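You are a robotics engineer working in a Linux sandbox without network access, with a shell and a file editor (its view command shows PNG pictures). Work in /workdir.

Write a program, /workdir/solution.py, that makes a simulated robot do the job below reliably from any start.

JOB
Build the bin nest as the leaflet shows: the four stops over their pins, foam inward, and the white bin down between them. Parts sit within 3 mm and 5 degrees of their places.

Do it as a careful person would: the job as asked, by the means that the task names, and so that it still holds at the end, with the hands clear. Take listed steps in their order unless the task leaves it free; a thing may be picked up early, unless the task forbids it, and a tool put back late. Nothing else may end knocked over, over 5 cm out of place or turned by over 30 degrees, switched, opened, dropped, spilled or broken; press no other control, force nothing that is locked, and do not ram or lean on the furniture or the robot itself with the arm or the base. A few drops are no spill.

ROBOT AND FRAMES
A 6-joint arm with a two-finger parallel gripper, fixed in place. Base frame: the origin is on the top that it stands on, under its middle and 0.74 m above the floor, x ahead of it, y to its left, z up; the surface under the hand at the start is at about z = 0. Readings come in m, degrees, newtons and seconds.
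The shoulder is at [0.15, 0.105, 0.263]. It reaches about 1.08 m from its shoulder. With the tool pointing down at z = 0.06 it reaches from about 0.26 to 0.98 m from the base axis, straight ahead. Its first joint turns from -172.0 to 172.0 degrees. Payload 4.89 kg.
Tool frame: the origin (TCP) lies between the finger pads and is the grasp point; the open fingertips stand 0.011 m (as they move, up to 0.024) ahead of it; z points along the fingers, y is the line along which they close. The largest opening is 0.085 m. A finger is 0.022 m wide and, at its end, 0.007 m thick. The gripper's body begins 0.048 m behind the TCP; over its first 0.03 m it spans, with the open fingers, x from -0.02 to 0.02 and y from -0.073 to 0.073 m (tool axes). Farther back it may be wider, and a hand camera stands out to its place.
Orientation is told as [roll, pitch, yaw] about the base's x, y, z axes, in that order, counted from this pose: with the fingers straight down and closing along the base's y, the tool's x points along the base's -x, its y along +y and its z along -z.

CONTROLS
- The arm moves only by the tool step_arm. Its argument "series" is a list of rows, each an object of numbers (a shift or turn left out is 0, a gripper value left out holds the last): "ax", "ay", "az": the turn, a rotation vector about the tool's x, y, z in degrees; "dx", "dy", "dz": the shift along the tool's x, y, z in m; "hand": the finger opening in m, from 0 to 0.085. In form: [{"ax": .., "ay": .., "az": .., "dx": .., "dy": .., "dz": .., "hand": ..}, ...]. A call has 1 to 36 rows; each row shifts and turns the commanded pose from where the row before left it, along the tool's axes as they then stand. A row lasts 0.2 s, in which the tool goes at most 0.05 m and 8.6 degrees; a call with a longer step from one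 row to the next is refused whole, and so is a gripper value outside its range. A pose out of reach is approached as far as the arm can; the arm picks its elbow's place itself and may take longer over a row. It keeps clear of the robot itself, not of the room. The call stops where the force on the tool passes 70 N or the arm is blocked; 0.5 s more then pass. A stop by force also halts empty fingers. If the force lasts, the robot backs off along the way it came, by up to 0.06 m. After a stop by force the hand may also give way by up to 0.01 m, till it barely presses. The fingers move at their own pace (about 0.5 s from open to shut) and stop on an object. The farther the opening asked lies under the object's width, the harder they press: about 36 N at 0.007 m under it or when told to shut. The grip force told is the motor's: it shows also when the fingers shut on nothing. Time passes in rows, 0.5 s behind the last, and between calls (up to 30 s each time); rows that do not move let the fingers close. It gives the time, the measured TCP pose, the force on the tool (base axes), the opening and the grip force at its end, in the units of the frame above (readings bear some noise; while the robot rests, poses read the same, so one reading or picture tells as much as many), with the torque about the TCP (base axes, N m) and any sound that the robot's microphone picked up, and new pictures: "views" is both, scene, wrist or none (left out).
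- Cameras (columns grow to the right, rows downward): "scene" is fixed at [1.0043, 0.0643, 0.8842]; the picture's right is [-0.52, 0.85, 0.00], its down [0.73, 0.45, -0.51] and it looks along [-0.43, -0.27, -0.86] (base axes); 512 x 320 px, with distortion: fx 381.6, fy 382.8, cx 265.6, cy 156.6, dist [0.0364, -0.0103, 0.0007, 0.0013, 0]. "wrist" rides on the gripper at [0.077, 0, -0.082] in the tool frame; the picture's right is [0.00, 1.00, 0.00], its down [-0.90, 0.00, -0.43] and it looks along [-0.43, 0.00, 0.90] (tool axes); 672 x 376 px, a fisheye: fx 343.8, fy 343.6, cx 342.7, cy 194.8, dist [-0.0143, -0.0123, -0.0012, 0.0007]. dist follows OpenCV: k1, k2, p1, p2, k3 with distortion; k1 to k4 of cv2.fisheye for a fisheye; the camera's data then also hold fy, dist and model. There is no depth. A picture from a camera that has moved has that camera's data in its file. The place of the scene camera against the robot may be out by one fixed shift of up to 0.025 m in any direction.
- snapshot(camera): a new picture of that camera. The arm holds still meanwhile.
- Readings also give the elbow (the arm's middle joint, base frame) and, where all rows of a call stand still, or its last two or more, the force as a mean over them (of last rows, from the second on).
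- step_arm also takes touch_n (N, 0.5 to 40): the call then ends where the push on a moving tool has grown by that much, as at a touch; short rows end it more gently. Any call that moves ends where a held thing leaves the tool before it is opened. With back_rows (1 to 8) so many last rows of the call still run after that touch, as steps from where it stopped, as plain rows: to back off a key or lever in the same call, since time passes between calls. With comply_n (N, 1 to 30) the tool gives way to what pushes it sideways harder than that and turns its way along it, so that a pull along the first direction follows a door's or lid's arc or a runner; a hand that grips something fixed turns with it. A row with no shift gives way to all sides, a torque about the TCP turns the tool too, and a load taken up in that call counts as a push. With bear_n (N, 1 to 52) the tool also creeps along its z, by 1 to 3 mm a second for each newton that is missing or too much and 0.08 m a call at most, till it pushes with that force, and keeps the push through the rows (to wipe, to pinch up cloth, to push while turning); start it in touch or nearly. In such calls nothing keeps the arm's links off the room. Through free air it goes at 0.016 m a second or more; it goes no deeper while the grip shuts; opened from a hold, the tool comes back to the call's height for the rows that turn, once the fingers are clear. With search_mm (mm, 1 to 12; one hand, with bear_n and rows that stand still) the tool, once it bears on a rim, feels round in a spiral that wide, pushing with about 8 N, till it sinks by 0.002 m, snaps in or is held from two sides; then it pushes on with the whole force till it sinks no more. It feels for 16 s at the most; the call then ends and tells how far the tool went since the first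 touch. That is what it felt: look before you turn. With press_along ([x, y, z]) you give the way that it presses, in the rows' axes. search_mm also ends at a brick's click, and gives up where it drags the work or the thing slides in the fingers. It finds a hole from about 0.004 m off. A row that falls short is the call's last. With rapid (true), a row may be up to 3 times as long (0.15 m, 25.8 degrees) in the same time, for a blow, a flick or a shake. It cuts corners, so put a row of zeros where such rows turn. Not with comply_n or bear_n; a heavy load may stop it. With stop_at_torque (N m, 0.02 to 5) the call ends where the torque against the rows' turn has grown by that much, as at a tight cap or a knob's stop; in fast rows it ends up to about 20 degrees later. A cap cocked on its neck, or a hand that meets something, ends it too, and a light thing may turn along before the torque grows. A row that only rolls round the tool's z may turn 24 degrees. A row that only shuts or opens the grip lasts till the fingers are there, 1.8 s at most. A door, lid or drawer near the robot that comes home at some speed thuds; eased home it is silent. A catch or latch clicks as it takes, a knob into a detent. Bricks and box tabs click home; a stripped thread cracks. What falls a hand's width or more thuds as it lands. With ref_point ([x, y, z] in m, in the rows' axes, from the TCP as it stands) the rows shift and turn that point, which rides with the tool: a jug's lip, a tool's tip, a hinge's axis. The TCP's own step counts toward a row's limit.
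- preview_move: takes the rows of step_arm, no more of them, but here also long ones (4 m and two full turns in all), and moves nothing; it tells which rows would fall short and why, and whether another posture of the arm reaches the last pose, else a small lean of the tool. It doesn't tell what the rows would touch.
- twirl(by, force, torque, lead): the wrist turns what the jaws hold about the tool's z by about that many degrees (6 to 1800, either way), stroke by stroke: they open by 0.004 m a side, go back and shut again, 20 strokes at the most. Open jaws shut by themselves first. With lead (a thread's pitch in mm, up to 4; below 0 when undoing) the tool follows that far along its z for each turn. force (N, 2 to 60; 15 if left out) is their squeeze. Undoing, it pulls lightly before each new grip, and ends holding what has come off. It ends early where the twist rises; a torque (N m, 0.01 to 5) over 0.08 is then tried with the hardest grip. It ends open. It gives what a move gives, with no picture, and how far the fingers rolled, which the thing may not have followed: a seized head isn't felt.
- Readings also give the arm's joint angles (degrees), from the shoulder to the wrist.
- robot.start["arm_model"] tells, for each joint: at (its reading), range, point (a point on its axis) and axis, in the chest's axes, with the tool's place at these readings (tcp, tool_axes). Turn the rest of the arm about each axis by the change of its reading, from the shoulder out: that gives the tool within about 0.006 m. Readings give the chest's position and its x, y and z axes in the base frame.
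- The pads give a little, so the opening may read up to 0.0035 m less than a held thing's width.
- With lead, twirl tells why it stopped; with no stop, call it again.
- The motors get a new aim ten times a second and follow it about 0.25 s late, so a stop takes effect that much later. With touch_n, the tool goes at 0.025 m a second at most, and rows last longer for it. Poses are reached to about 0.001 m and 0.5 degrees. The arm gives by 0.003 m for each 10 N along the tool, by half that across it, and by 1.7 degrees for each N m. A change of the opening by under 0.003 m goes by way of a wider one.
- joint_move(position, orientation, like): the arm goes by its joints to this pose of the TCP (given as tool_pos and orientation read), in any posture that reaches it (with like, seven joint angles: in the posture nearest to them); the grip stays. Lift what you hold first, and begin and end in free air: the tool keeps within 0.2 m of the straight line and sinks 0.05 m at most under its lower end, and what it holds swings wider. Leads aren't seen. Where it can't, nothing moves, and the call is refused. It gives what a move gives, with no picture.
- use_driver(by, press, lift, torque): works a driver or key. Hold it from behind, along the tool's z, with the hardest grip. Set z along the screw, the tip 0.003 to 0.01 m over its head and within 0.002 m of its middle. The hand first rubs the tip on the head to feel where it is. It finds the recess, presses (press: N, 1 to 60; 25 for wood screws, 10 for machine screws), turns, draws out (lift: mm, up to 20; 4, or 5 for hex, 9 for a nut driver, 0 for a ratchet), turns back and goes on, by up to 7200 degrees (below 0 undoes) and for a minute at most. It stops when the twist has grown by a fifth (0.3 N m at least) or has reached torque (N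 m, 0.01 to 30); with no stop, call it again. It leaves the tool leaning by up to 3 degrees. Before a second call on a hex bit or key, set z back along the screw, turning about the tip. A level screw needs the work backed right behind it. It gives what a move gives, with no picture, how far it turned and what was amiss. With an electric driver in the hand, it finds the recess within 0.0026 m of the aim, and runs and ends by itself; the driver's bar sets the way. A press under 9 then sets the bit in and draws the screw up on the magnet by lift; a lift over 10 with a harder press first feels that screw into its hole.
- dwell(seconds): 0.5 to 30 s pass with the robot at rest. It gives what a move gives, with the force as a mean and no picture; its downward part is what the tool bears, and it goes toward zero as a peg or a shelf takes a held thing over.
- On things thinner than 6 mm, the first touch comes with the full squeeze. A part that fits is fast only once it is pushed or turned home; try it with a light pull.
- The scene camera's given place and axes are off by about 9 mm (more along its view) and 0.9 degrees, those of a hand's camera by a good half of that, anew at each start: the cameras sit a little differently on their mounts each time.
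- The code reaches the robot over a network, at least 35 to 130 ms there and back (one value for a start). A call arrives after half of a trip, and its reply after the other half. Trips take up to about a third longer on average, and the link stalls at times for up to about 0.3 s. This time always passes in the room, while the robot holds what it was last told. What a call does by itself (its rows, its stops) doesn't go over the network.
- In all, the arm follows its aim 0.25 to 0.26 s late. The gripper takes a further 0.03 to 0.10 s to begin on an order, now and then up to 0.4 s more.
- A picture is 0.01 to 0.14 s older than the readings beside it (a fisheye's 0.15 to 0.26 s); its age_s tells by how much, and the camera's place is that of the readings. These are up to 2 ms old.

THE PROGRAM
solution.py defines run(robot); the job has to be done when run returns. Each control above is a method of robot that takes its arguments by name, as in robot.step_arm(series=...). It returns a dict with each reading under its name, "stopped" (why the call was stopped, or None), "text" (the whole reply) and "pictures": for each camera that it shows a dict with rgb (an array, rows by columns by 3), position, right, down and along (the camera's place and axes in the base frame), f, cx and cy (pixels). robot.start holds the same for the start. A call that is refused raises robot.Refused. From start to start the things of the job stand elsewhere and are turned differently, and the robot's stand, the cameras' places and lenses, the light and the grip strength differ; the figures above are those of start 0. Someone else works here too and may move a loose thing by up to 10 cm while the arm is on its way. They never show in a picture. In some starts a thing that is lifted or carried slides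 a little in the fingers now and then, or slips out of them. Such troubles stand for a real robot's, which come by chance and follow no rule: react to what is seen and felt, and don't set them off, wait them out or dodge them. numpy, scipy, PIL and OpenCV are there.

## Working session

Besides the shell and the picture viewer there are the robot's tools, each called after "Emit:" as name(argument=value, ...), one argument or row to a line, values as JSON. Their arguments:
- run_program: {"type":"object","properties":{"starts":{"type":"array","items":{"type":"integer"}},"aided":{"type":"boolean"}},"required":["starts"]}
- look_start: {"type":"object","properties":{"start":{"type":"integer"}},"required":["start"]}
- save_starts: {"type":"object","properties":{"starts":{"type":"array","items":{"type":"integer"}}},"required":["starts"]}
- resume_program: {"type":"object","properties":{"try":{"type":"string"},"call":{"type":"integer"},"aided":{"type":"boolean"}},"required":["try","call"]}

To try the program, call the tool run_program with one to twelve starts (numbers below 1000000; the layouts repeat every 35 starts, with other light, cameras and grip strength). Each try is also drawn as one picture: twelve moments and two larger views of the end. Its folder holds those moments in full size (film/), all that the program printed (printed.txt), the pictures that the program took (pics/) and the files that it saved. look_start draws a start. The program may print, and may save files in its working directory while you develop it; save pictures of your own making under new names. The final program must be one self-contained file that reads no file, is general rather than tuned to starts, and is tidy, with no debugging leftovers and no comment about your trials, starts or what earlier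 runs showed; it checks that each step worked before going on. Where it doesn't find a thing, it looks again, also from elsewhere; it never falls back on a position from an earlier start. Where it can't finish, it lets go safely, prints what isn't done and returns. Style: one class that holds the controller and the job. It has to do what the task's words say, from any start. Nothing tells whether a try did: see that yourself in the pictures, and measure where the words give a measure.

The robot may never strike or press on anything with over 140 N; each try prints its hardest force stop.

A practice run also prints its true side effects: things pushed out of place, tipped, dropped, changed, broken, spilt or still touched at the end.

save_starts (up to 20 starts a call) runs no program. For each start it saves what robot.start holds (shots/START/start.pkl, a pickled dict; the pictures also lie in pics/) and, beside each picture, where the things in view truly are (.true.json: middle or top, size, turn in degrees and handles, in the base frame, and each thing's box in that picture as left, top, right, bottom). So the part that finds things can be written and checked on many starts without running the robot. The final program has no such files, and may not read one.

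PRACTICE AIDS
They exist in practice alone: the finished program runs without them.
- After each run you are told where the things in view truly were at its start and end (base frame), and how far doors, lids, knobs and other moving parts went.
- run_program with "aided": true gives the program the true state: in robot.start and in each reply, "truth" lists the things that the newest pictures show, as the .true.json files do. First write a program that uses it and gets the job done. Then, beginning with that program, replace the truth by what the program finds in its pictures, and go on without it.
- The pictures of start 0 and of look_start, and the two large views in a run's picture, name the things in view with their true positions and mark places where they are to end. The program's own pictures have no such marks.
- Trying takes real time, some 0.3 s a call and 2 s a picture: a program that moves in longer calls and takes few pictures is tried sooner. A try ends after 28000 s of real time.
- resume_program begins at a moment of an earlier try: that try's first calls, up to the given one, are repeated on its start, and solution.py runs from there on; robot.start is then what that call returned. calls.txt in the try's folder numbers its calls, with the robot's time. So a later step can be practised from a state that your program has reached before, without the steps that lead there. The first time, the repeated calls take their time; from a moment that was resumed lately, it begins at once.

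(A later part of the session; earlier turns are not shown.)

View /workdir/pics/m_scene2.png

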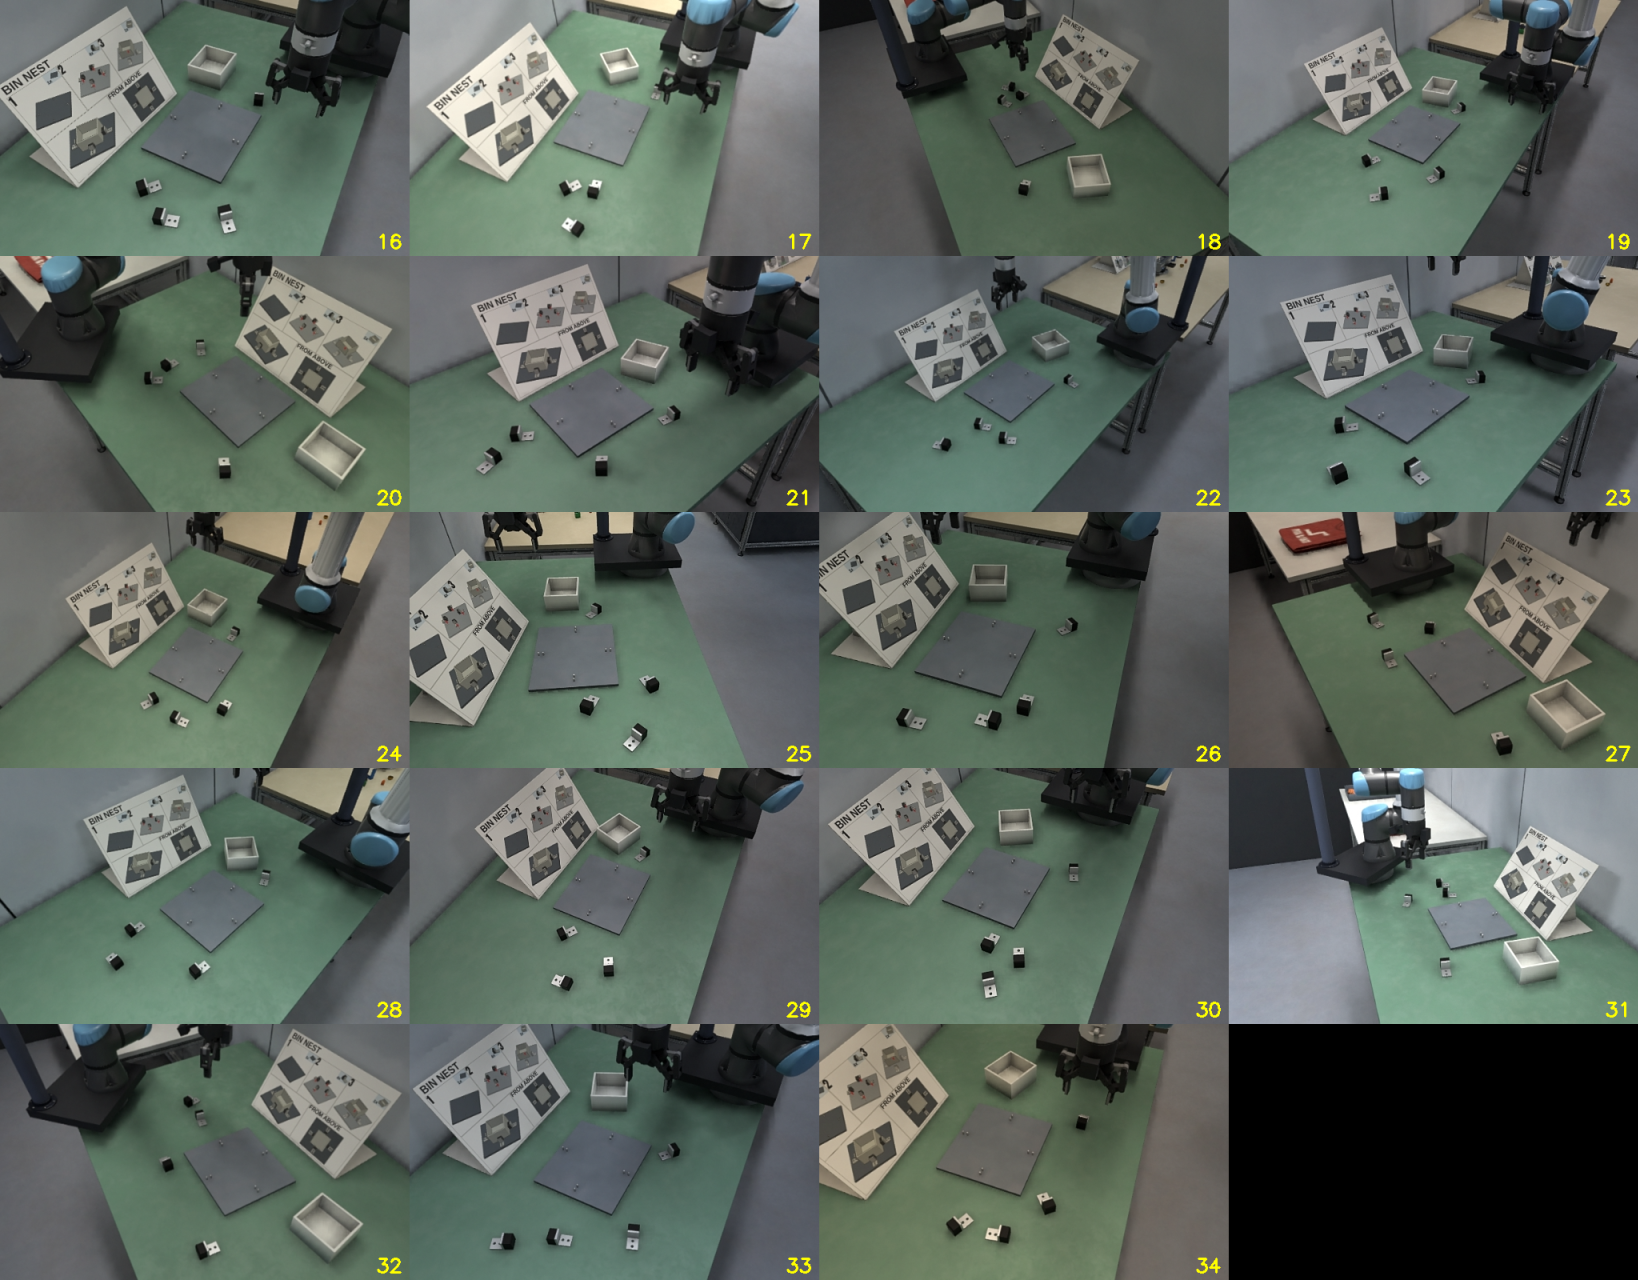

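```bash
cd /workdir; cat > base.py <<'E'
import numpy as np, cv2, pickle
from scipy.spatial.transform import Rotation as Rot
R0=np.diag([-1.,1.,-1.])
def rot(yaw,pitch=0,roll=0):
    return Rot.from_euler('xyz',[roll,pitch,yaw],degrees=True).as_matrix()@R0
class B:
    def __init__(s,robot):
        s.r=robot; s.last=robot.start; s.log=[]
    def pose(s):
        o=s.last['orientation']
        return np.array(s.last['tool_pos'],float), rot(o[2],o[1],o[0])
    def rows(s,p,R,step=0.045,turn=8,hand=None):
        p0,Ra=s.pose()
        rv=Rot.from_matrix(Ra.T@R).as_rotvec(degrees=True)
        n=int(max(1,np.ceil(np.linalg.norm(p-p0)/step),np.ceil(np.linalg.norm(rv)/turn)))
        out=[];Rc=Ra
        for i in range(n):
            d=Rc.T@((p-p0)/n)
            row=dict(dx=d[0],dy=d[1],dz=d[2],ax=rv[0]/n,ay=rv[1]/n,az=rv[2]/n)
            if hand is not None: row['hand']=hand
            out.append({k:float(v) for k,v in row.items()})
            Rc=Rc@Rot.from_rotvec(rv/n,degrees=True).as_matrix()
        return out
    def go(s,p,R,step=0.045,hand=None,**kw):
        p=np.array(p,float)
        rows=s.rows(p,R,step=step,hand=hand)
        for i in range(0,len(rows),36):
            s.last=s.r.step_arm(series=rows[i:i+36],**kw)
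        L=s.last
        print('go',np.round(p,4),'->',L['tool_pos'],L['orientation'],L['contact_force'],L['torque'],L['opening'],L['grasp_force'],L['stopped'],L['time_s'])
        return L
    def hand(s,w):
        s.last=L=s.r.step_arm(series=[{'hand':w}])
        print('hand',w,'->',L['tool_pos'],L['orientation'],L['contact_force'],L['torque'],L['opening'],L['grasp_force'],L['stopped'],L['time_s'])
    def snap(s,name,cam='wrist'):
        r=s.r.snapshot(camera=cam)
        pic=r['pictures'][cam]
        s.log.append(dict(name=name,pic=pic,pos=s.last['tool_pos'],ori=s.last['orientation'],truth=r.get('truth'),opening=s.last['opening']))
        return r
    def save(s):
        pickle.dump(s.log,open('log.pkl','wb'))
    def campose(s,target,dist,yaw,tilt):
        """tool pose that puts camera at dist from target; tilt = pitch of tool"""
        R=Rot.from_euler('z',yaw,degrees=True).as_matrix()@rot(0,tilt)
        al=R@np.array([-0.43,0,0.903])
        c=np.array(target)-dist*al
        return c-R@np.array([0.077,0,-0.082]),R
E
cat base.py > solution.py; cat >> solution.py <<'E'
def run(robot):
    b=B(robot)
    print(robot.start['truth'])
    b.go([0.6,-0.35,0.3],rot(-90))
    for x in (0.70,0.594,0.49):
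        for tgt in ([x,-0.63,0.19],[x,-0.58,0.07]):
            p,R=b.campose(tgt,0.21,-90,-28)
            b.go(p,R); r=b.snap('leaf')
    print(r['text']); print(r.keys())
    b.go([0.6,-0.35,0.25],rot(0))
    # stop 0 at .714,-.107 yaw -150
    for yaw,tilt,d in ((30,0,0.2),(30,0,0.16),(30,25,0.16),(-60,0,0.16),(-60,-30,0.17),(-150,0,0.16)):
        p,R=b.campose([0.714,-0.107,0.017],d,yaw,tilt)
        b.go(p+[0,0,0.03],R);b.go(p,R); b.snap('stop')
    b.go([0.6,-0.2,0.2],rot(0))
    for tgt,yaw,tilt,d in (([0.55,-0.29,0.01],0,25,0.3),([0.55,-0.29,0.01],0,0,0.25),([0.55,-0.185,0.01],0,0,0.15),([0.55,-0.185,0.01],0,25,0.15),([0.55,-0.185,0.01],0,-30,0.16),([0.66,-0.29,0.01],0,0,0.15)):
        p,R=b.campose(tgt,d,yaw,tilt)
        b.go(p,R); b.snap('pins')
    b.go([0.4,-0.3,0.2],rot(-59))
    for tilt in (0,25,-20):
        p,R=b.campose([0.241,-0.38,0.05],0.22,-59,tilt)
        b.go(p,R); b.snap('bin')
    b.save()
E
```

```text
(no output)
```

Emit:
run_program(
  starts=[0],
  aided=true,
)

```text
start 0: the program ran to its end; ended at 57 s after 52 calls; force stops 0; side effects: none; picture: runs/004_start0/film.png
truly, at the start (base frame, m): padded stop middle [0.714, -0.107, 0.017], turned -150.0 degrees; padded stop middle [0.869, -0.235, 0.017], turned -101.0 degrees; padded stop middle [0.758, -0.251, 0.017], turned 44.0 degrees; padded stop middle [0.342, -0.147, 0.017], turned 64.0 degrees; empty parts bin middle [0.241, -0.38, 0.033], turned -149.0 degrees; nest plate middle [0.55, -0.29, 0.012], turned 180.0 degrees; leaflet middle [0.594, -0.626, 0.133], turned 178.0 degrees
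truly, at the end (base frame, m): padded stop middle [0.714, -0.107, 0.017], turned -150.0 degrees; padded stop middle [0.869, -0.235, 0.017], turned -101.0 degrees; padded stop middle [0.758, -0.251, 0.017], turned 44.0 degrees; padded stop middle [0.342, -0.147, 0.017], turned 64.0 degrees; empty parts bin middle [0.241, -0.38, 0.033], turned -149.0 degrees; nest plate middle [0.55, -0.29, 0.012], turned 180.0 degrees
42, -0.0907, 0.0996] [0.2, 25.1, 30.3] [-0.1, 0.8, 0.4] [0.01, -0.03, -0.03] 0.0854 0.0 None 22.6
go [ 0.7433 -0.0901  0.0702] -> [0.7429, -0.0898, 0.0711] [0.2, 25.1, 29.8] [-0.2, 0.4, -0.1] [-0.01, 0.0, -0.01] 0.0854 0.1 None 23.5
go [ 0.7181 -0.1141  0.1095] -> [0.7181, -0.1135, 0.1093] [0.0, -0.5, -60.1] [0.4, -0.5, 0.7] [-0.03, 0.0, -0.03] 0.0854 0.0 None 26.6
go [ 0.7181 -0.1141  0.0795] -> [0.7186, -0.1141, 0.078] [-0.1, 0.1, -60.0] [-0.8, -0.5, -0.2] [-0.01, -0.01, 0.0] 0.0854 0.0 None 27.6
go [ 0.6978 -0.079   0.1109] -> [0.6972, -0.0789, 0.114] [0.5, -30.0, -60.2] [0.4, -0.4, -0.1] [0.0, 0.0, 0.01] 0.0854 0.0 None 29.1
go [ 0.6978 -0.079   0.0809] -> [0.698, -0.0786, 0.0789] [-0.2, -30.0, -59.8] [-0.1, -0.2, -0.2] [-0.02, -0.05, 0.02] 0.0854 0.0 None 29.9
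go [ 0.7069 -0.1111  0.1095] -> [0.7068, -0.1108, 0.1096] [0.0, -0.3, -150.1] [-0.6, -0.3, 0.2] [0.03, 0.01, -0.01] 0.0854 0.0 None 33.0
go [ 0.7069 -0.1111  0.0795] -> [0.7049, -0.113, 0.0791] [-0.1, 0.2, -150.0] [0.6, 0.8, 0.1] [-0.02, 0.01, 0.0] 0.0854 0.0 None 33.8
go [ 0.6 -0.2  0.2] -> [0.6013, -0.1986, 0.2007] [0.0, -0.2, 0.2] [-1.1, -0.1, -0.4] [-0.03, -0.03, 0.03] 0.0854 0.2 None 38.3
go [ 0.5827 -0.29    0.2032] -> [0.5822, -0.29, 0.2043] [-0.1, 24.9, -0.4] [0.4, 1.0, 0.1] [0.0, 0.01, -0.01] 0.0854 0.0 None 40.5
go [ 0.5195 -0.29    0.1538] -> [0.5195, -0.2884, 0.1519] [0.1, 0.2, 0.1] [0.6, 0.0, -0.4] [0.01, -0.01, -0.02] 0.0854 0.1 None 42.0
go [ 0.5625 -0.185   0.0634] -> [0.5635, -0.1872, 0.0651] [-0.1, -0.1, 0.0] [-0.3, -0.4, 0.6] [0.0, -0.03, 0.01] 0.0854 0.0 None 44.2
go [ 0.5839 -0.185   0.0532] -> [0.583, -0.185, 0.0534] [-0.3, 25.2, -0.1] [-0.4, 0.2, -0.9] [0.02, 0.0, 0.01] 0.0854 0.0 None 45.8
go [ 0.5259 -0.185   0.0682] -> [0.5269, -0.185, 0.0687] [0.2, -30.1, 0.1] [0.0, 1.1, 0.1] [0.0, 0.0, 0.05] 0.0854 0.1 None 47.9
go [ 0.6725 -0.29    0.0634] -> [0.6718, -0.2899, 0.0608] [0.1, 0.2, -0.2] [-0.3, -0.3, 0.2] [-0.03, 0.0, -0.03] 0.0854 0.2 None 49.6
go [ 0.4 -0.3  0.2] -> [0.3992, -0.2992, 0.2015] [0.1, -0.1, -59.1] [1.4, -0.5, 0.1] [-0.03, 0.04, -0.02] 0.0854 0.0 None 52.1
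go [ 0.2319 -0.3649  0.1667] -> [0.2314, -0.3664, 0.1657] [0.3, -0.2, -59.0] [0.4, 0.1, -0.2] [-0.01, 0.01, -0.03] 0.0854 0.1 None 53.8
go [ 0.2582 -0.4086  0.1632] -> [0.2582, -0.4087, 0.1631] [-0.6, 25.3, -59.3] [0.2, -0.6, -0.1] [0.03, 0.06, 0.01] 0.0854 0.0 None 55.3
go [ 0.2119 -0.3316  0.1536] -> [0.2129, -0.332, 0.1535] [0.6, -20.3, -59.3] [0.3, -0.3, 0.1] [0.01, -0.03, 0.02] 0.0854 0.1 None 57.2
```

```bash
cd /workdir; ls runs/004_start0 runs/004_start0/*/ | head -80; head -c 4500 runs/004_start0/printed.txt; cat > sh.py <<'E'
import pickle,sys,cv2,numpy as np
L=pickle.load(open(sys.argv[1]+'/log.pkl','rb'))
def mont(ims,c):
    while len(ims)%c: ims.append(ims[0]*0)
    return np.vstack([np.hstack(ims[i:i+c]) for i in range(0,len(ims),c)])
for n in set(l['name'] for l in L):
    cv2.imwrite(f'pics/x_{n}.png',mont([l['pic']['rgb'][:,:,::-1] for l in L if l['name']==n],2))
E
python3 sh.py runs/004_start0
```

```text
runs/004_start0:
calls.txt
film
film.png
log.pkl
pics
printed.txt
solution.py

runs/004_start0/film/:
00_0s.png
01_6s.png
02_12s.png
03_18s.png
04_24s.png
05_29s.png
06_29s.png
07_38s.png
08_44s.png
09_50s.png
10_55s.png
11_57s.png

runs/004_start0/pics/:
000_scene.json
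000_scene.png
000_wrist.json
000_wrist.png
003_wrist.json
003_wrist.png
006_wrist.json
006_wrist.png
008_wrist.json
008_wrist.png
010_wrist.json
010_wrist.png
012_wrist.json
012_wrist.png
015_wrist.json
015_wrist.png
020_wrist.json
020_wrist.png
023_wrist.json
023_wrist.png
027_wrist.json
027_wrist.png
030_wrist.json
030_wrist.png
034_wrist.json
034_wrist.png
037_wrist.json
037_wrist.png
041_wrist.json
041_wrist.png
043_wrist.json
043_wrist.png
046_wrist.json
046_wrist.png
048_wrist.json
048_wrist.png
050_wrist.json
050_wrist.png
053_wrist.json
053_wrist.png
056_wrist.json
056_wrist.png
059_wrist.json
059_wrist.png
061_wrist.json
061_wrist.png
[{'name': 'padded stop', 'centre': [0.714, -0.107, 0.017], 'size': [0.057, 0.029, 0.034], 'yaw': -150.0, 'tilt': 1, 'foot_top_z': [0.0, 0.035]}, {'name': 'padded stop', 'centre': [0.869, -0.235, 0.017], 'size': [0.057, 0.029, 0.034], 'yaw': -101.0, 'tilt': 1, 'foot_top_z': [0.0, 0.035]}, {'name': 'padded stop', 'centre': [0.758, -0.251, 0.017], 'size': [0.057, 0.029, 0.034], 'yaw': 44.0, 'tilt': 1, 'foot_top_z': [0.0, 0.035]}, {'name': 'padded stop', 'centre': [0.342, -0.147, 0.017], 'size': [0.057, 0.029, 0.034], 'yaw': 64.0, 'tilt': 1, 'foot_top_z': [0.0, 0.035]}, {'name': 'empty parts bin', 'centre': [0.241, -0.38, 0.033], 'size': [0.127, 0.12, 0.066], 'yaw': -149.0, 'tilt': 0, 'foot_top_z': [0.0, 0.066]}, {'name': 'nest plate', 'centre': [0.55, -0.29, 0.012], 'size': [0.27, 0.25, 0.024], 'yaw': 180.0, 'tilt': 0, 'foot_top_z': [0.0, 0.024]}, {'name': 'leaflet', 'centre': [0.594, -0.626, 0.133], 'size': [0.42, 0.193, 0.265], 'yaw': 178.0, 'tilt': 0, 'foot_top_z': [0.0, 0.265]}]
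go [ 0.6  -0.35  0.3 ] -> [0.6012, -0.351, 0.2997] [-0.2, 0.2, -90.2] [-0.8, 0.3, 0.3] [0.0, -0.03, 0.01] 0.0854 0.0 None 3.0
go [ 0.7    -0.5677  0.2788] -> [0.7, -0.5646, 0.2819] [0.2, -28.0, -90.1] [-0.4, 0.4, 0.0] [-0.02, -0.03, 0.03] 0.0854 0.2 None 4.8
go [ 0.7    -0.5177  0.1588] -> [0.6987, -0.5188, 0.1541] [0.2, -28.2, -90.0] [0.9, -0.3, -0.2] [0.02, 0.04, -0.04] 0.0854 0.1 None 6.3
go [ 0.594  -0.5677  0.2788] -> [0.5929, -0.57, 0.2825] [0.3, -28.0, -90.0] [-0.1, 0.1, 0.6] [0.0, 0.01, 0.01] 0.0854 0.1 None 7.8
go [ 0.594  -0.5177  0.1588] -> [0.5954, -0.5155, 0.1551] [-0.5, -28.0, -89.7] [0.3, 0.4, -0.8] [-0.02, -0.02, -0.03] 0.0854 0.1 None 9.2
go [ 0.49   -0.5677  0.2788] -> [0.4894, -0.5671, 0.2811] [0.2, -27.9, -90.1] [-0.3, 0.5, -0.3] [0.04, -0.04, -0.05] 0.0854 0.1 None 10.7
go [ 0.49   -0.5177  0.1588] -> [0.4898, -0.518, 0.1579] [0.1, -28.1, -90.1] [0.0, 0.2, 0.7] [0.0, -0.03, 0.02] 0.0854 0.0 None 12.0
taken
dict_keys(['stopped', 'text', 'taken', 'truth', 'pictures'])
go [ 0.6  -0.35  0.25] -> [0.6001, -0.3509, 0.2511] [0.1, 0.4, 0.2] [-0.5, 0.5, -0.5] [-0.02, 0.03, 0.0] 0.0854 0.1 None 15.1
go [ 0.7062 -0.1115  0.1456] -> [0.7088, -0.1145, 0.1435] [0.0, -0.2, 29.7] [0.5, 1.3, -0.2] [0.01, 0.0, 0.01] 0.0854 0.1 None 17.8
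go [ 0.7062 -0.1115  0.1156] -> [0.7066, -0.1115, 0.1171] [-0.1, 0.3, 30.2] [-0.2, 0.0, 0.3] [0.0, -0.01, -0.02] 0.0854 0.0 None 18.6
go [ 0.7211 -0.1029  0.1095] -> [0.7209, -0.1025, 0.11] [0.0, -0.1, 29.7] [0.5, 0.1, 0.2] [0.01, -0.01, 0.01] 0.0854 0.0 None 19.5
go [ 0.7211 -0.1029  0.0795] -> [0.7207, -0.1029, 0.0787] [-0.1, -0.2, 30.2] [-0.3, -0.5, 0.4] [0.0, -0.03, -0.01] 0.0854 0.0 None 20.3
go [ 0.7433 -0.0901  0.1002] -> [0.7442, -0.0907, 0.0996] [0.2, 25.1, 30.3] [-0.1, 0.8, 0.4] [0.01, -0.03, -0.03] 0.0854 0.0 None 22.6
go [ 0.7433 -0.0901  0.0702] -> [0.7429, -0.0898, 0.0711] [0.2, 25.1, 29.8] [-0.2, 0.4, -0.1] [-0.01, 0.0, -0.01] 0.0854 0.1 None 23.5
go [ 0.7181 -0.1141  0.1095] -> [0.7181, -0.1135, 0.1093] [0.0, -0.5, -60.1] [0.4, -0.5, 0.7] [-0.03, 0.0, -0.03] 0.0854 0.0 None 26.6
go [ 0.7181 -0.1141  0.0795] -> [0.7186, -0.1141, 0.078] [-0.1, 0.1, -60.0] [-0.8, -0.5, -0.2] [-0.01, -0.01, 0.0] 0.0854 0.0 None 27.6
go [ 0.6978 -0.079   0.1109] -> [0.6972, -0.0789, 0.114] [0.5, -30.0, -60.2] [0.4, -0.4, -0.1] [0.0, 0.0, 0.01] 0.0854 0.0 None 29.1
go [ 0.6978 -0.079   0.0809] -> [0.698, -0.0786, 0.0789] [-0.2, -30.0, -59.8] [-0.1, -0.2, -0.2] [-0.02, -0.05, 0.02] 0.0854 0.0 None 29.9
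go [ 0.7069 -0.1111  0.1095] -> [0.7068, -0.1108, 0.1096] [0.0, -0.3, -150.1] [-0.6, -0.3, 0.2] [0.03, 0.01, -0.01] 0.0854 0.0 None 33.0
go [ 0.7069 -0.1111  0.0795] -> [0.7049, -0.113, 0.0791] [-0.1, 0.2, -150.0] [0.6, 0.8, 0.1] [-0.02, 0.01, 0.0] 0.0854 0.0 None 33.8
go [ 0.6 -0.2  0.2] -> [0.6013, -0.1986, 0.2007] [0.0, -0.2, 0.2] [-1.1, -0.1, -0.4] [-0.03, -0.03, 0.03] 0.0854 0.2 None 38.3
go [ 0.5827 -0.29    0.2032] -> [0.5822, -0.29, 0.2043] [-0.1, 24.9, -0.4] [0.4, 1.0, 0.1] [0.0, 0.01, -0.01] 0.0854 0.0 None 40.5
go [ 0.5195 -0.29    0.1538] -> [0.5195, -0.2884, 0.1519] [0.1, 0.2, 0.1] [0.6, 0.0, -0.4] [0.01, -0.01, -0.02] 0.0854 0.1 None 42.0
go [ 0.5625 -0.185   0.0634] -> [0.5635, -0.1872, 0.0651] [-0.1, -0.1, 0.0] [-0.3, -0.4, 0.6] [0.0, -0.03, 0.01] 0.0854 0.0 None 44.2
go [ 0.5839 -0.185   0.0532] -> [0.583, -0.185, 0.0534] [-0.3, 25.2, -0.1] [-0.4, 0.2, -0.9] [0.02, 0.0, 0.01] 0.0854 0.0 None 45.8
go [ 0.5259 -0.185   0.0682] -> [0.5269, -0.185, 0.0687] [0.2, -30.1, 0.1] [0.0, 1.1, 0.1] [0.0, 0.0, 0.
```

View /workdir/pics/x_leaf.png

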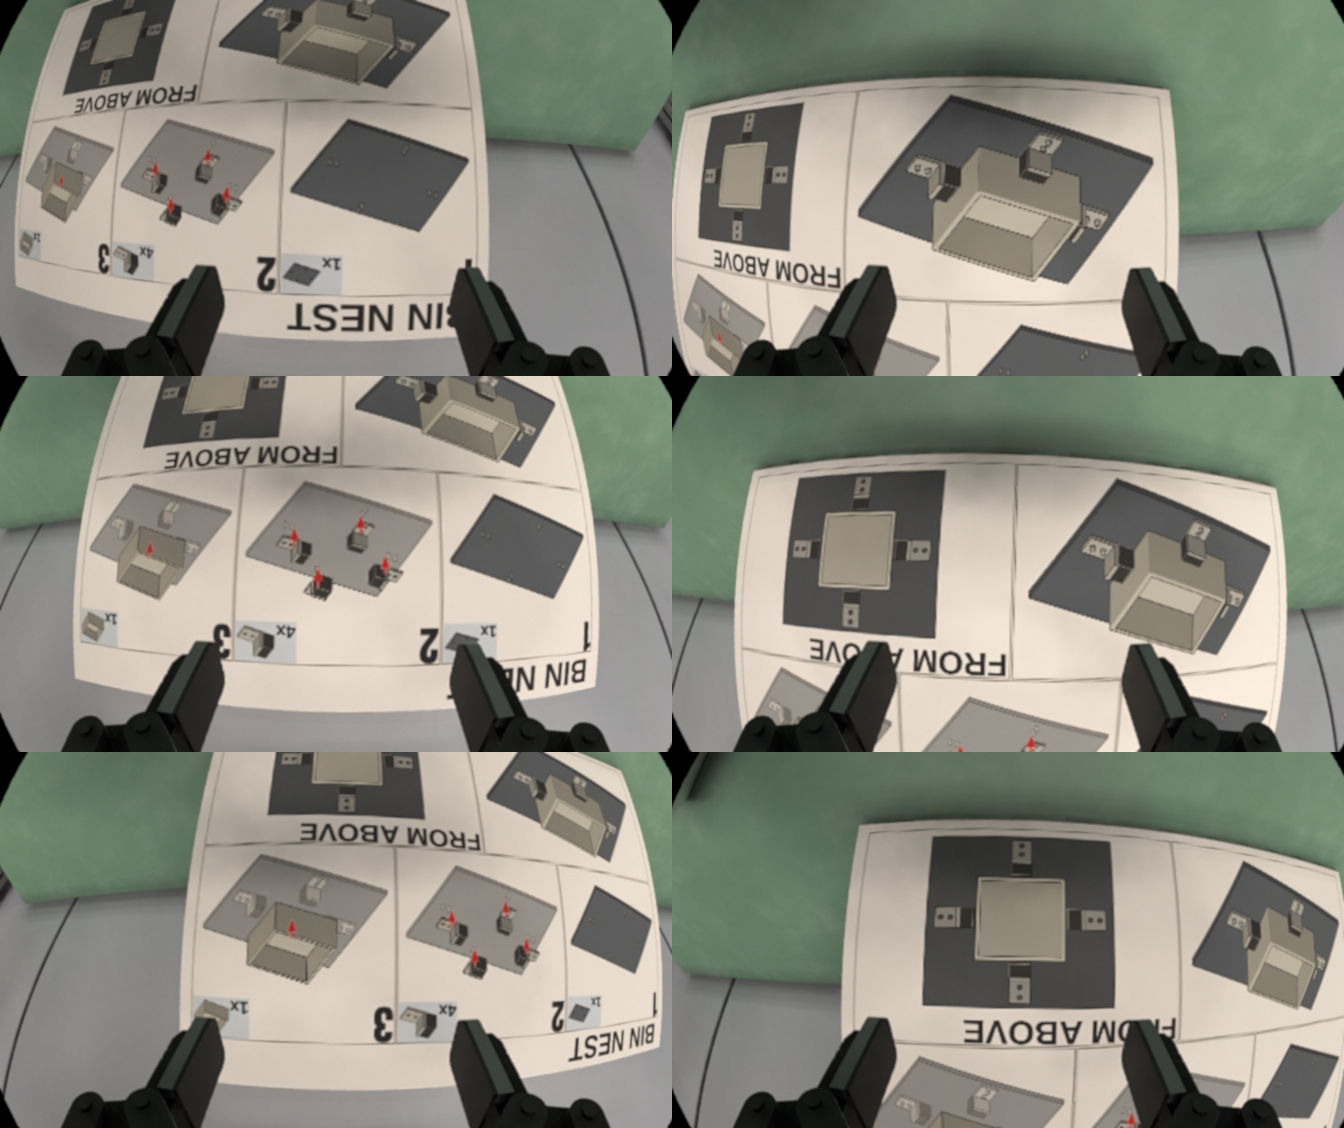

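View /workdir/pics/x_stop.png

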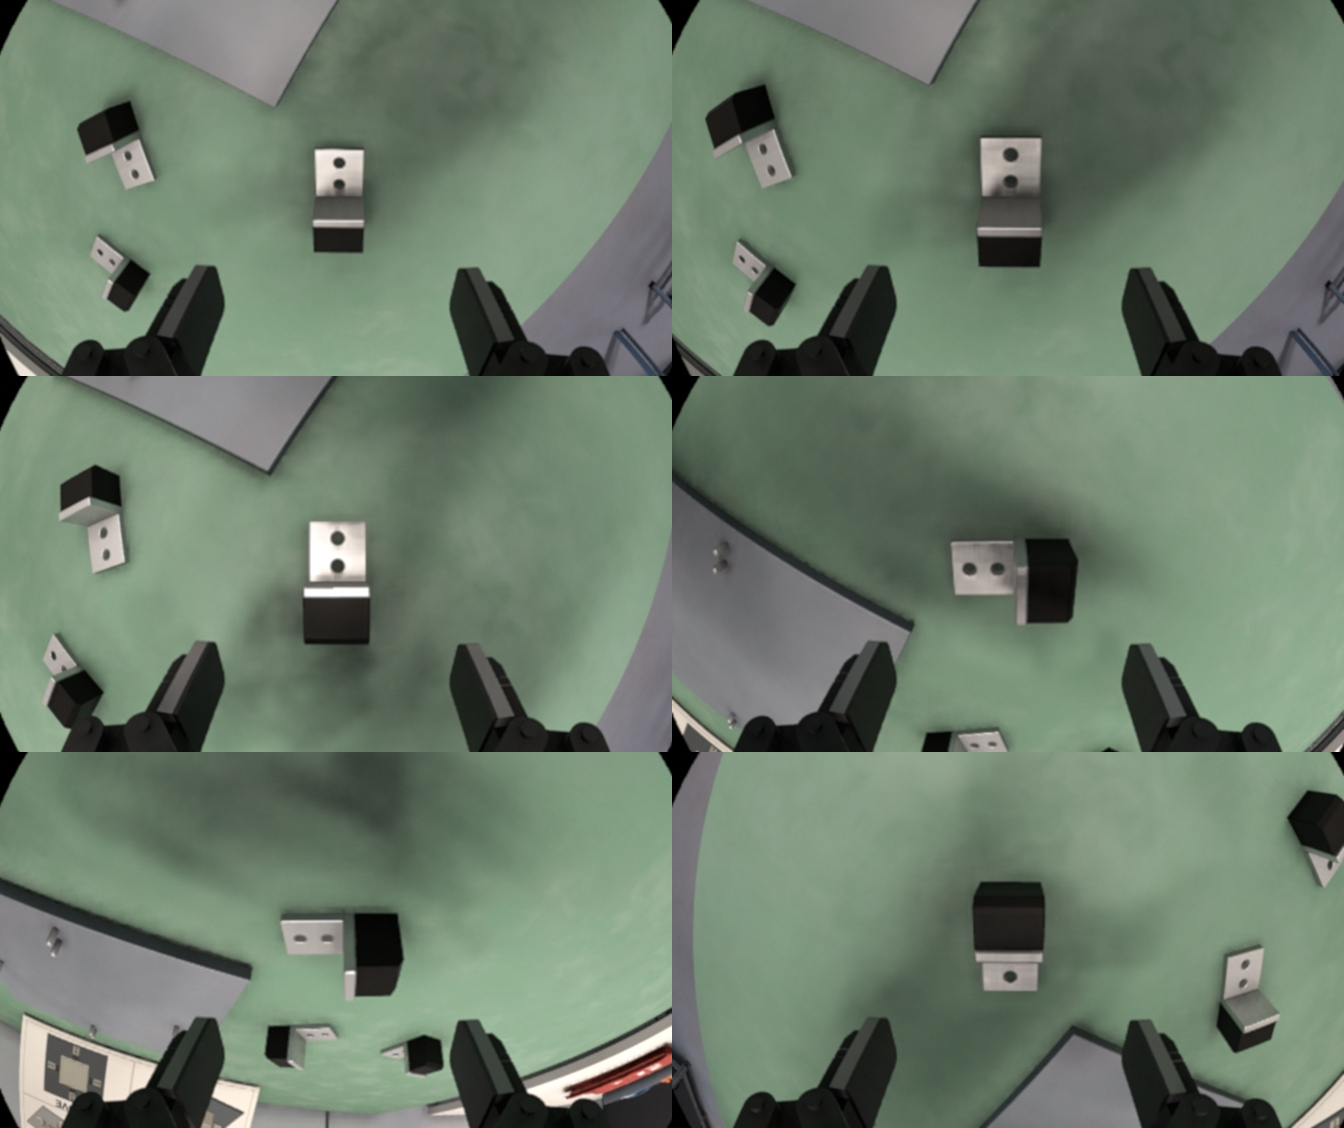

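View /workdir/pics/x_pins.png

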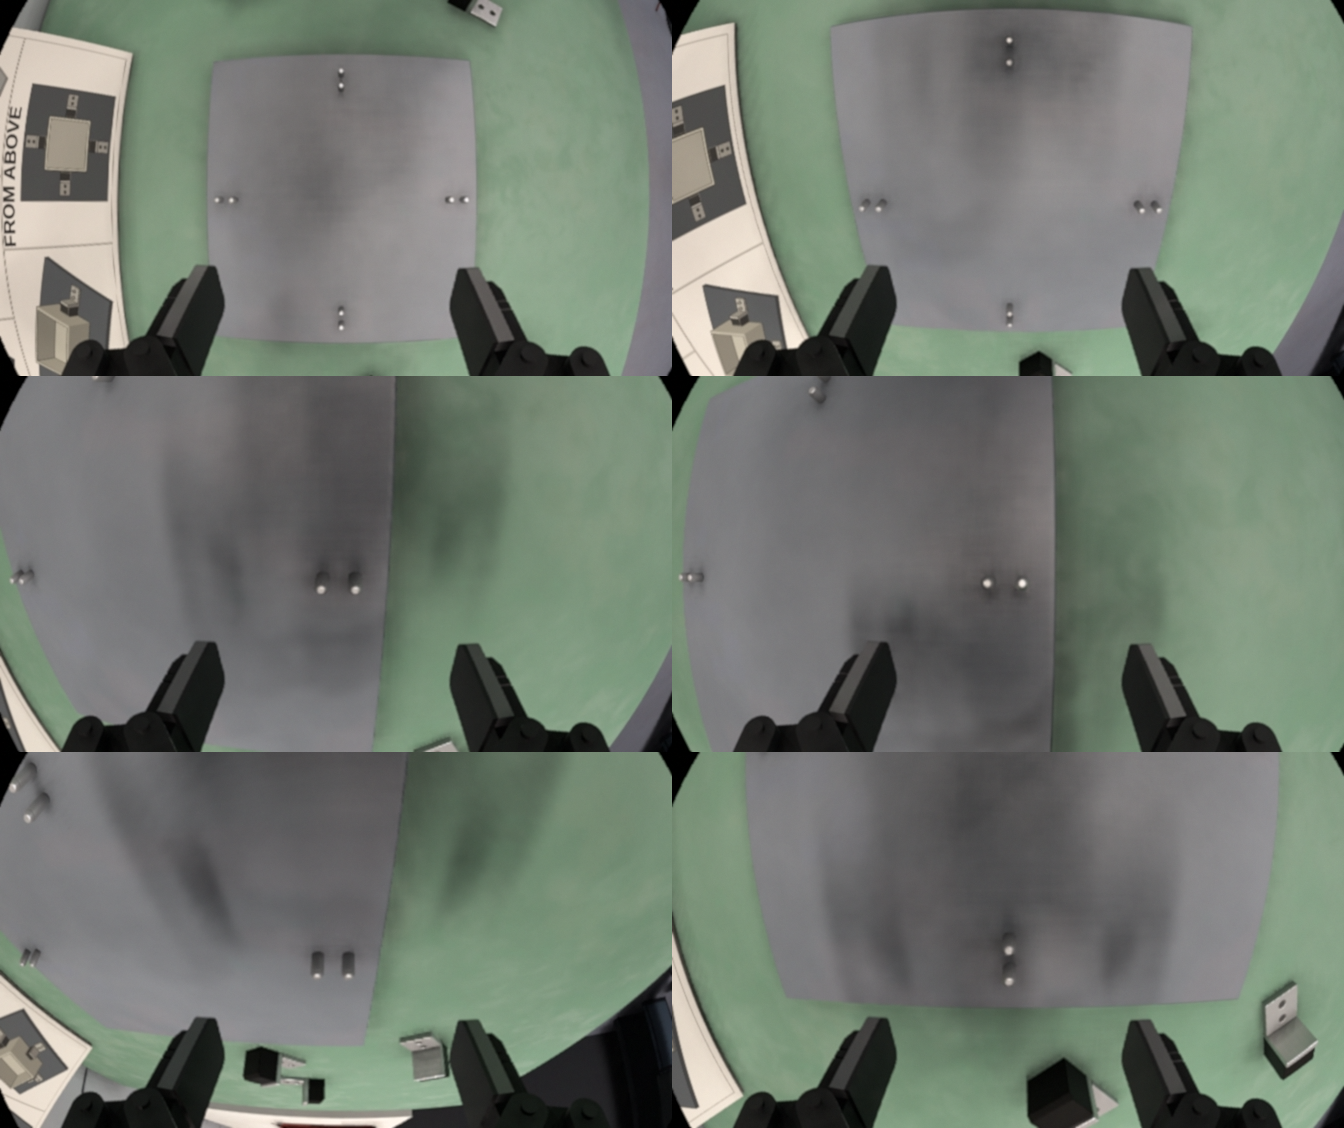

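View /workdir/runs/004_start0/film.png

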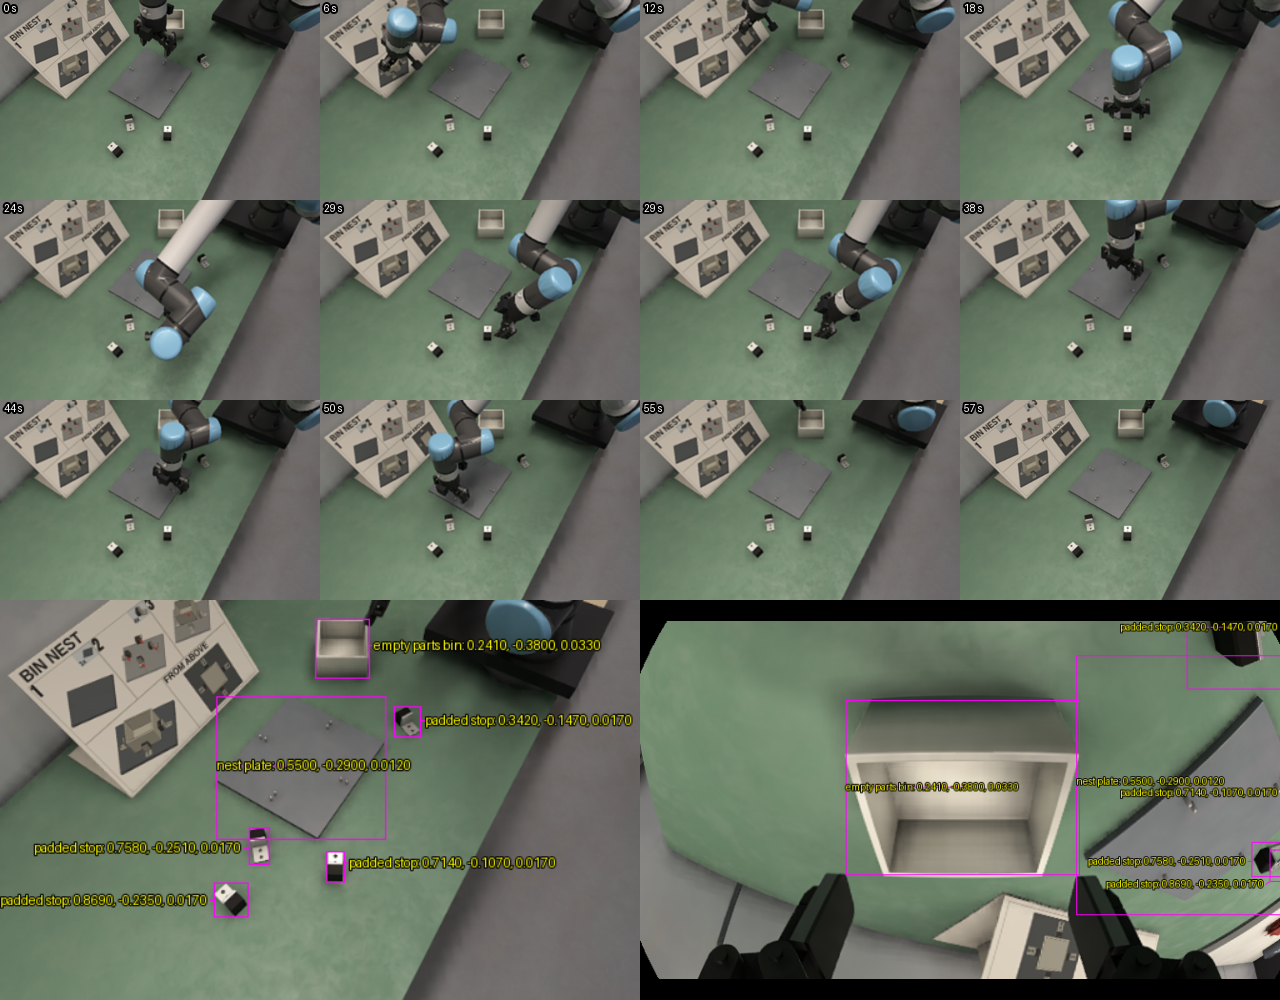

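```bash
cd /workdir; cat > z.py <<'E'
import pickle,sys,cv2,numpy as np
L=pickle.load(open('runs/004_start0/log.pkl','rb'))
def crop(i,cx,cy,w=160,h=160,k=3.5,g=0.6):
    im=L[i]['pic']['rgb'][cy-h//2:cy+h//2,cx-w//2:cx+w//2,::-1]
    im=(255*(im/255.)**g).astype(np.uint8)
    return cv2.resize(im,None,fx=k,fy=k,interpolation=cv2.INTER_CUBIC)
a=np.hstack([crop(7,338,200),crop(8,338,205),crop(9,342,200)])
b=np.hstack([crop(10,342,200),crop(11,338,185),crop(16,335,212,80,80,7)])
cv2.imwrite('pics/z.png',np.vstack([a,b]))
for s in (0,3,18,20,22,27):
    d=pickle.load(open(f'shots/{s}/start.pkl','rb')); print(s,d['arm_model']['point'][0],d['chest position'],d['chest axes'],d['pictures']['wrist']['f'],d['pictures']['wrist']['cx'],d['pictures']['wrist']['dist'],d['pictures']['wrist']['position']-d['tool_pos'],d['pictures']['wrist']['along'])
E
python3 z.py
```

```text
0 [0.06, 0.0, 0.0] [-0.0001, -0.0001, 0.2629] [[1.0, 0.0, 0.0], [0.0, 1.0, 0.0], [0.0, 0.0, 1.0]] 343.8 342.7 [-0.0143 -0.0123 -0.0012  0.0007] [-0.0759  0.0005  0.0815] [ 4.305e-01  1.000e-04 -9.026e-01]
3 [0.06, 0.0, 0.0] [0.0002, -0.0, 0.263] [[1.0, 0.0004, 0.0], [-0.0004, 1.0, 0.0], [0.0, 0.0, 1.0]] 343.8 342.7 [-0.0143 -0.0123 -0.0012  0.0007] [-7.78e-02  1.00e-04  8.14e-02] [ 0.4309  0.0014 -0.9024]
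18 [0.06, 0.0, 0.0] [0.0001, -0.0001, 0.263] [[1.0, 0.0004, 0.0], [-0.0004, 1.0, 0.0], [0.0, 0.0, 1.0]] 343.8 342.7 [-0.0143 -0.0123 -0.0012  0.0007] [-0.0763  0.0008  0.0814] [ 4.289e-01  7.000e-04 -9.034e-01]
20 [0.06, 0.0, 0.0] [-0.0, -0.0, 0.2628] [[1.0, 0.0, 0.0], [0.0, 1.0, 0.0], [0.0, 0.0, 1.0]] 343.8 342.7 [-0.0143 -0.0123 -0.0012  0.0007] [-0.0764  0.0008  0.0813] [ 0.4293 -0.001  -0.9031]
22 [0.06, 0.0, 0.0] [-0.0, 0.0001, 0.263] [[1.0, 0.0, 0.0], [0.0, 1.0, 0.0], [0.0, 0.0, 1.0]] 343.8 342.7 [-0.0143 -0.0123 -0.0012  0.0007] [-0.0779  0.0003  0.0812] [ 4.305e-01 -2.000e-04 -9.025e-01]
27 [0.06, 0.0, 0.0] [-0.0001, -0.0001, 0.2629] [[1.0, -0.0004, 0.0], [0.0004, 1.0, 0.0], [0.0, 0.0, 1.0]] 343.8 342.7 [-0.0143 -0.0123 -0.0012  0.0007] [-0.0778  0.0001  0.0812] [ 0.4299 -0.0019 -0.9029]
```

View /workdir/pics/z.png

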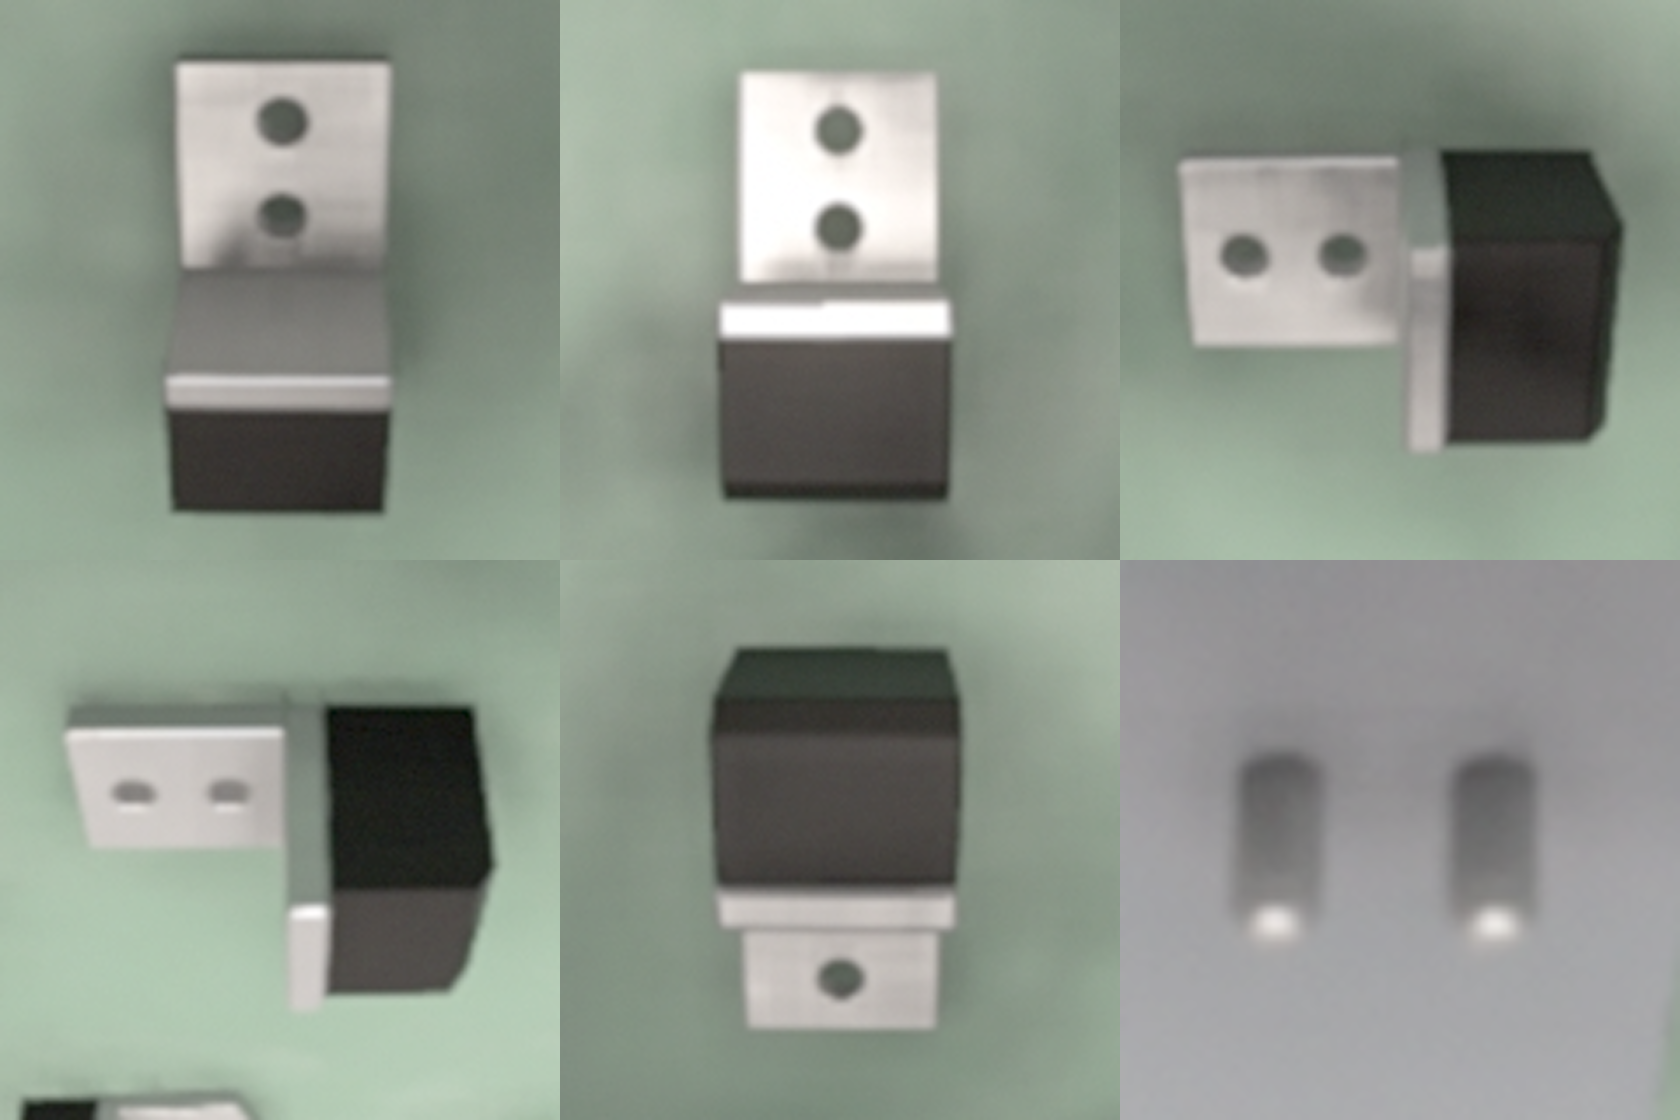

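View /workdir/pics/x_bin.png

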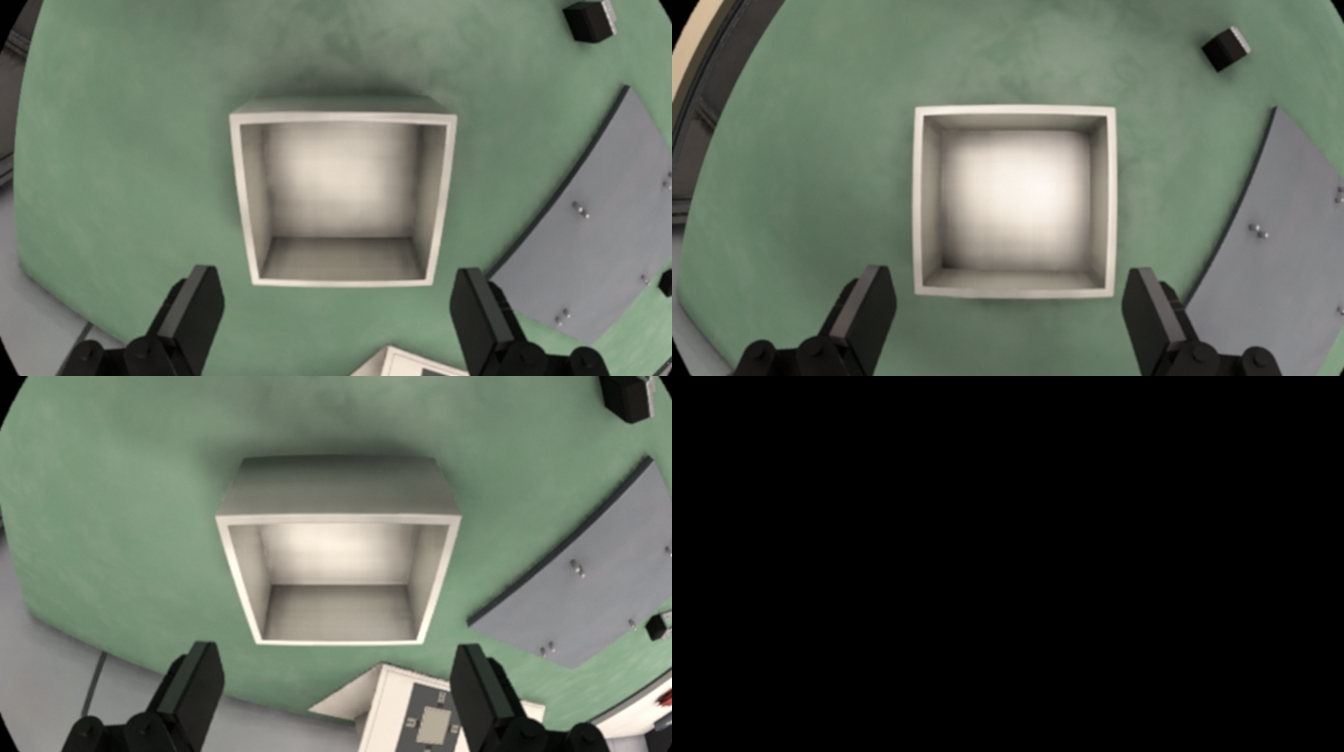

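```bash
cd /workdir; cat base.py > solution.py; cat >> solution.py <<'E'
def run(robot):
    b=B(robot)
    T={t['name']:t for t in robot.start['truth']}
    def snap(n):
        b.last=robot.dwell(seconds=0.6); print('  after dwell',b.last['tool_pos'],b.last['orientation']); b.snap(n)
    b.go([0.55,-0.25,0.3],rot(0))
    for yaw,tilt,d in ((0,25,0.3),(0,0,0.28),(-90,25,0.3),(-90,-10,0.26),(-170,25,0.3),(-170,0,0.26),(90,0,0.28),(90,25,0.26),(0,-20,0.28)):
        p,R=b.campose([0.55,-0.29,0.01],d,yaw,tilt)
        if yaw==90 and tilt==0: b.go(p,rot(-40))
        b.go(p,R); snap('plate')
    for tgt,yaw,tilt,d in (([0.55,-0.185,0.01],0,0,0.13),([0.55,-0.185,0.01],0,-35,0.14),([0.55,-0.185,0.01],-90,0,0.13),([0.66,-0.29,0.01],-90,25,0.13)):
        p,R=b.campose(tgt,d,yaw,tilt)
        b.go(p,R); snap('pins')
    b.go([0.7,-0.1,0.12],rot(0))
    for yaw,tilt,d in ((30,0,0.15),(30,25,0.15),(30,-30,0.16),(-15,0,0.15),(-60,0,0.15),(-60,-35,0.16),(-105,0,0.15),(-150,0,0.15),(-150,-35,0.16)):
        p,R=b.campose([0.714,-0.107,0.017],d,yaw,tilt)
        b.go(p,R); snap('stop')
    b.go([0.4,-0.3,0.2],rot(-59))
    for yaw,tilt in ((-59,0),(-59,25),(-59,-20),(-149,25),(-149,0),(-104,-10)):
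        p,R=b.campose([0.241,-0.38,0.05],0.22,yaw,tilt)
        b.go(p,R); snap('bin')
    b.save()
E
```

```text
(no output)
```

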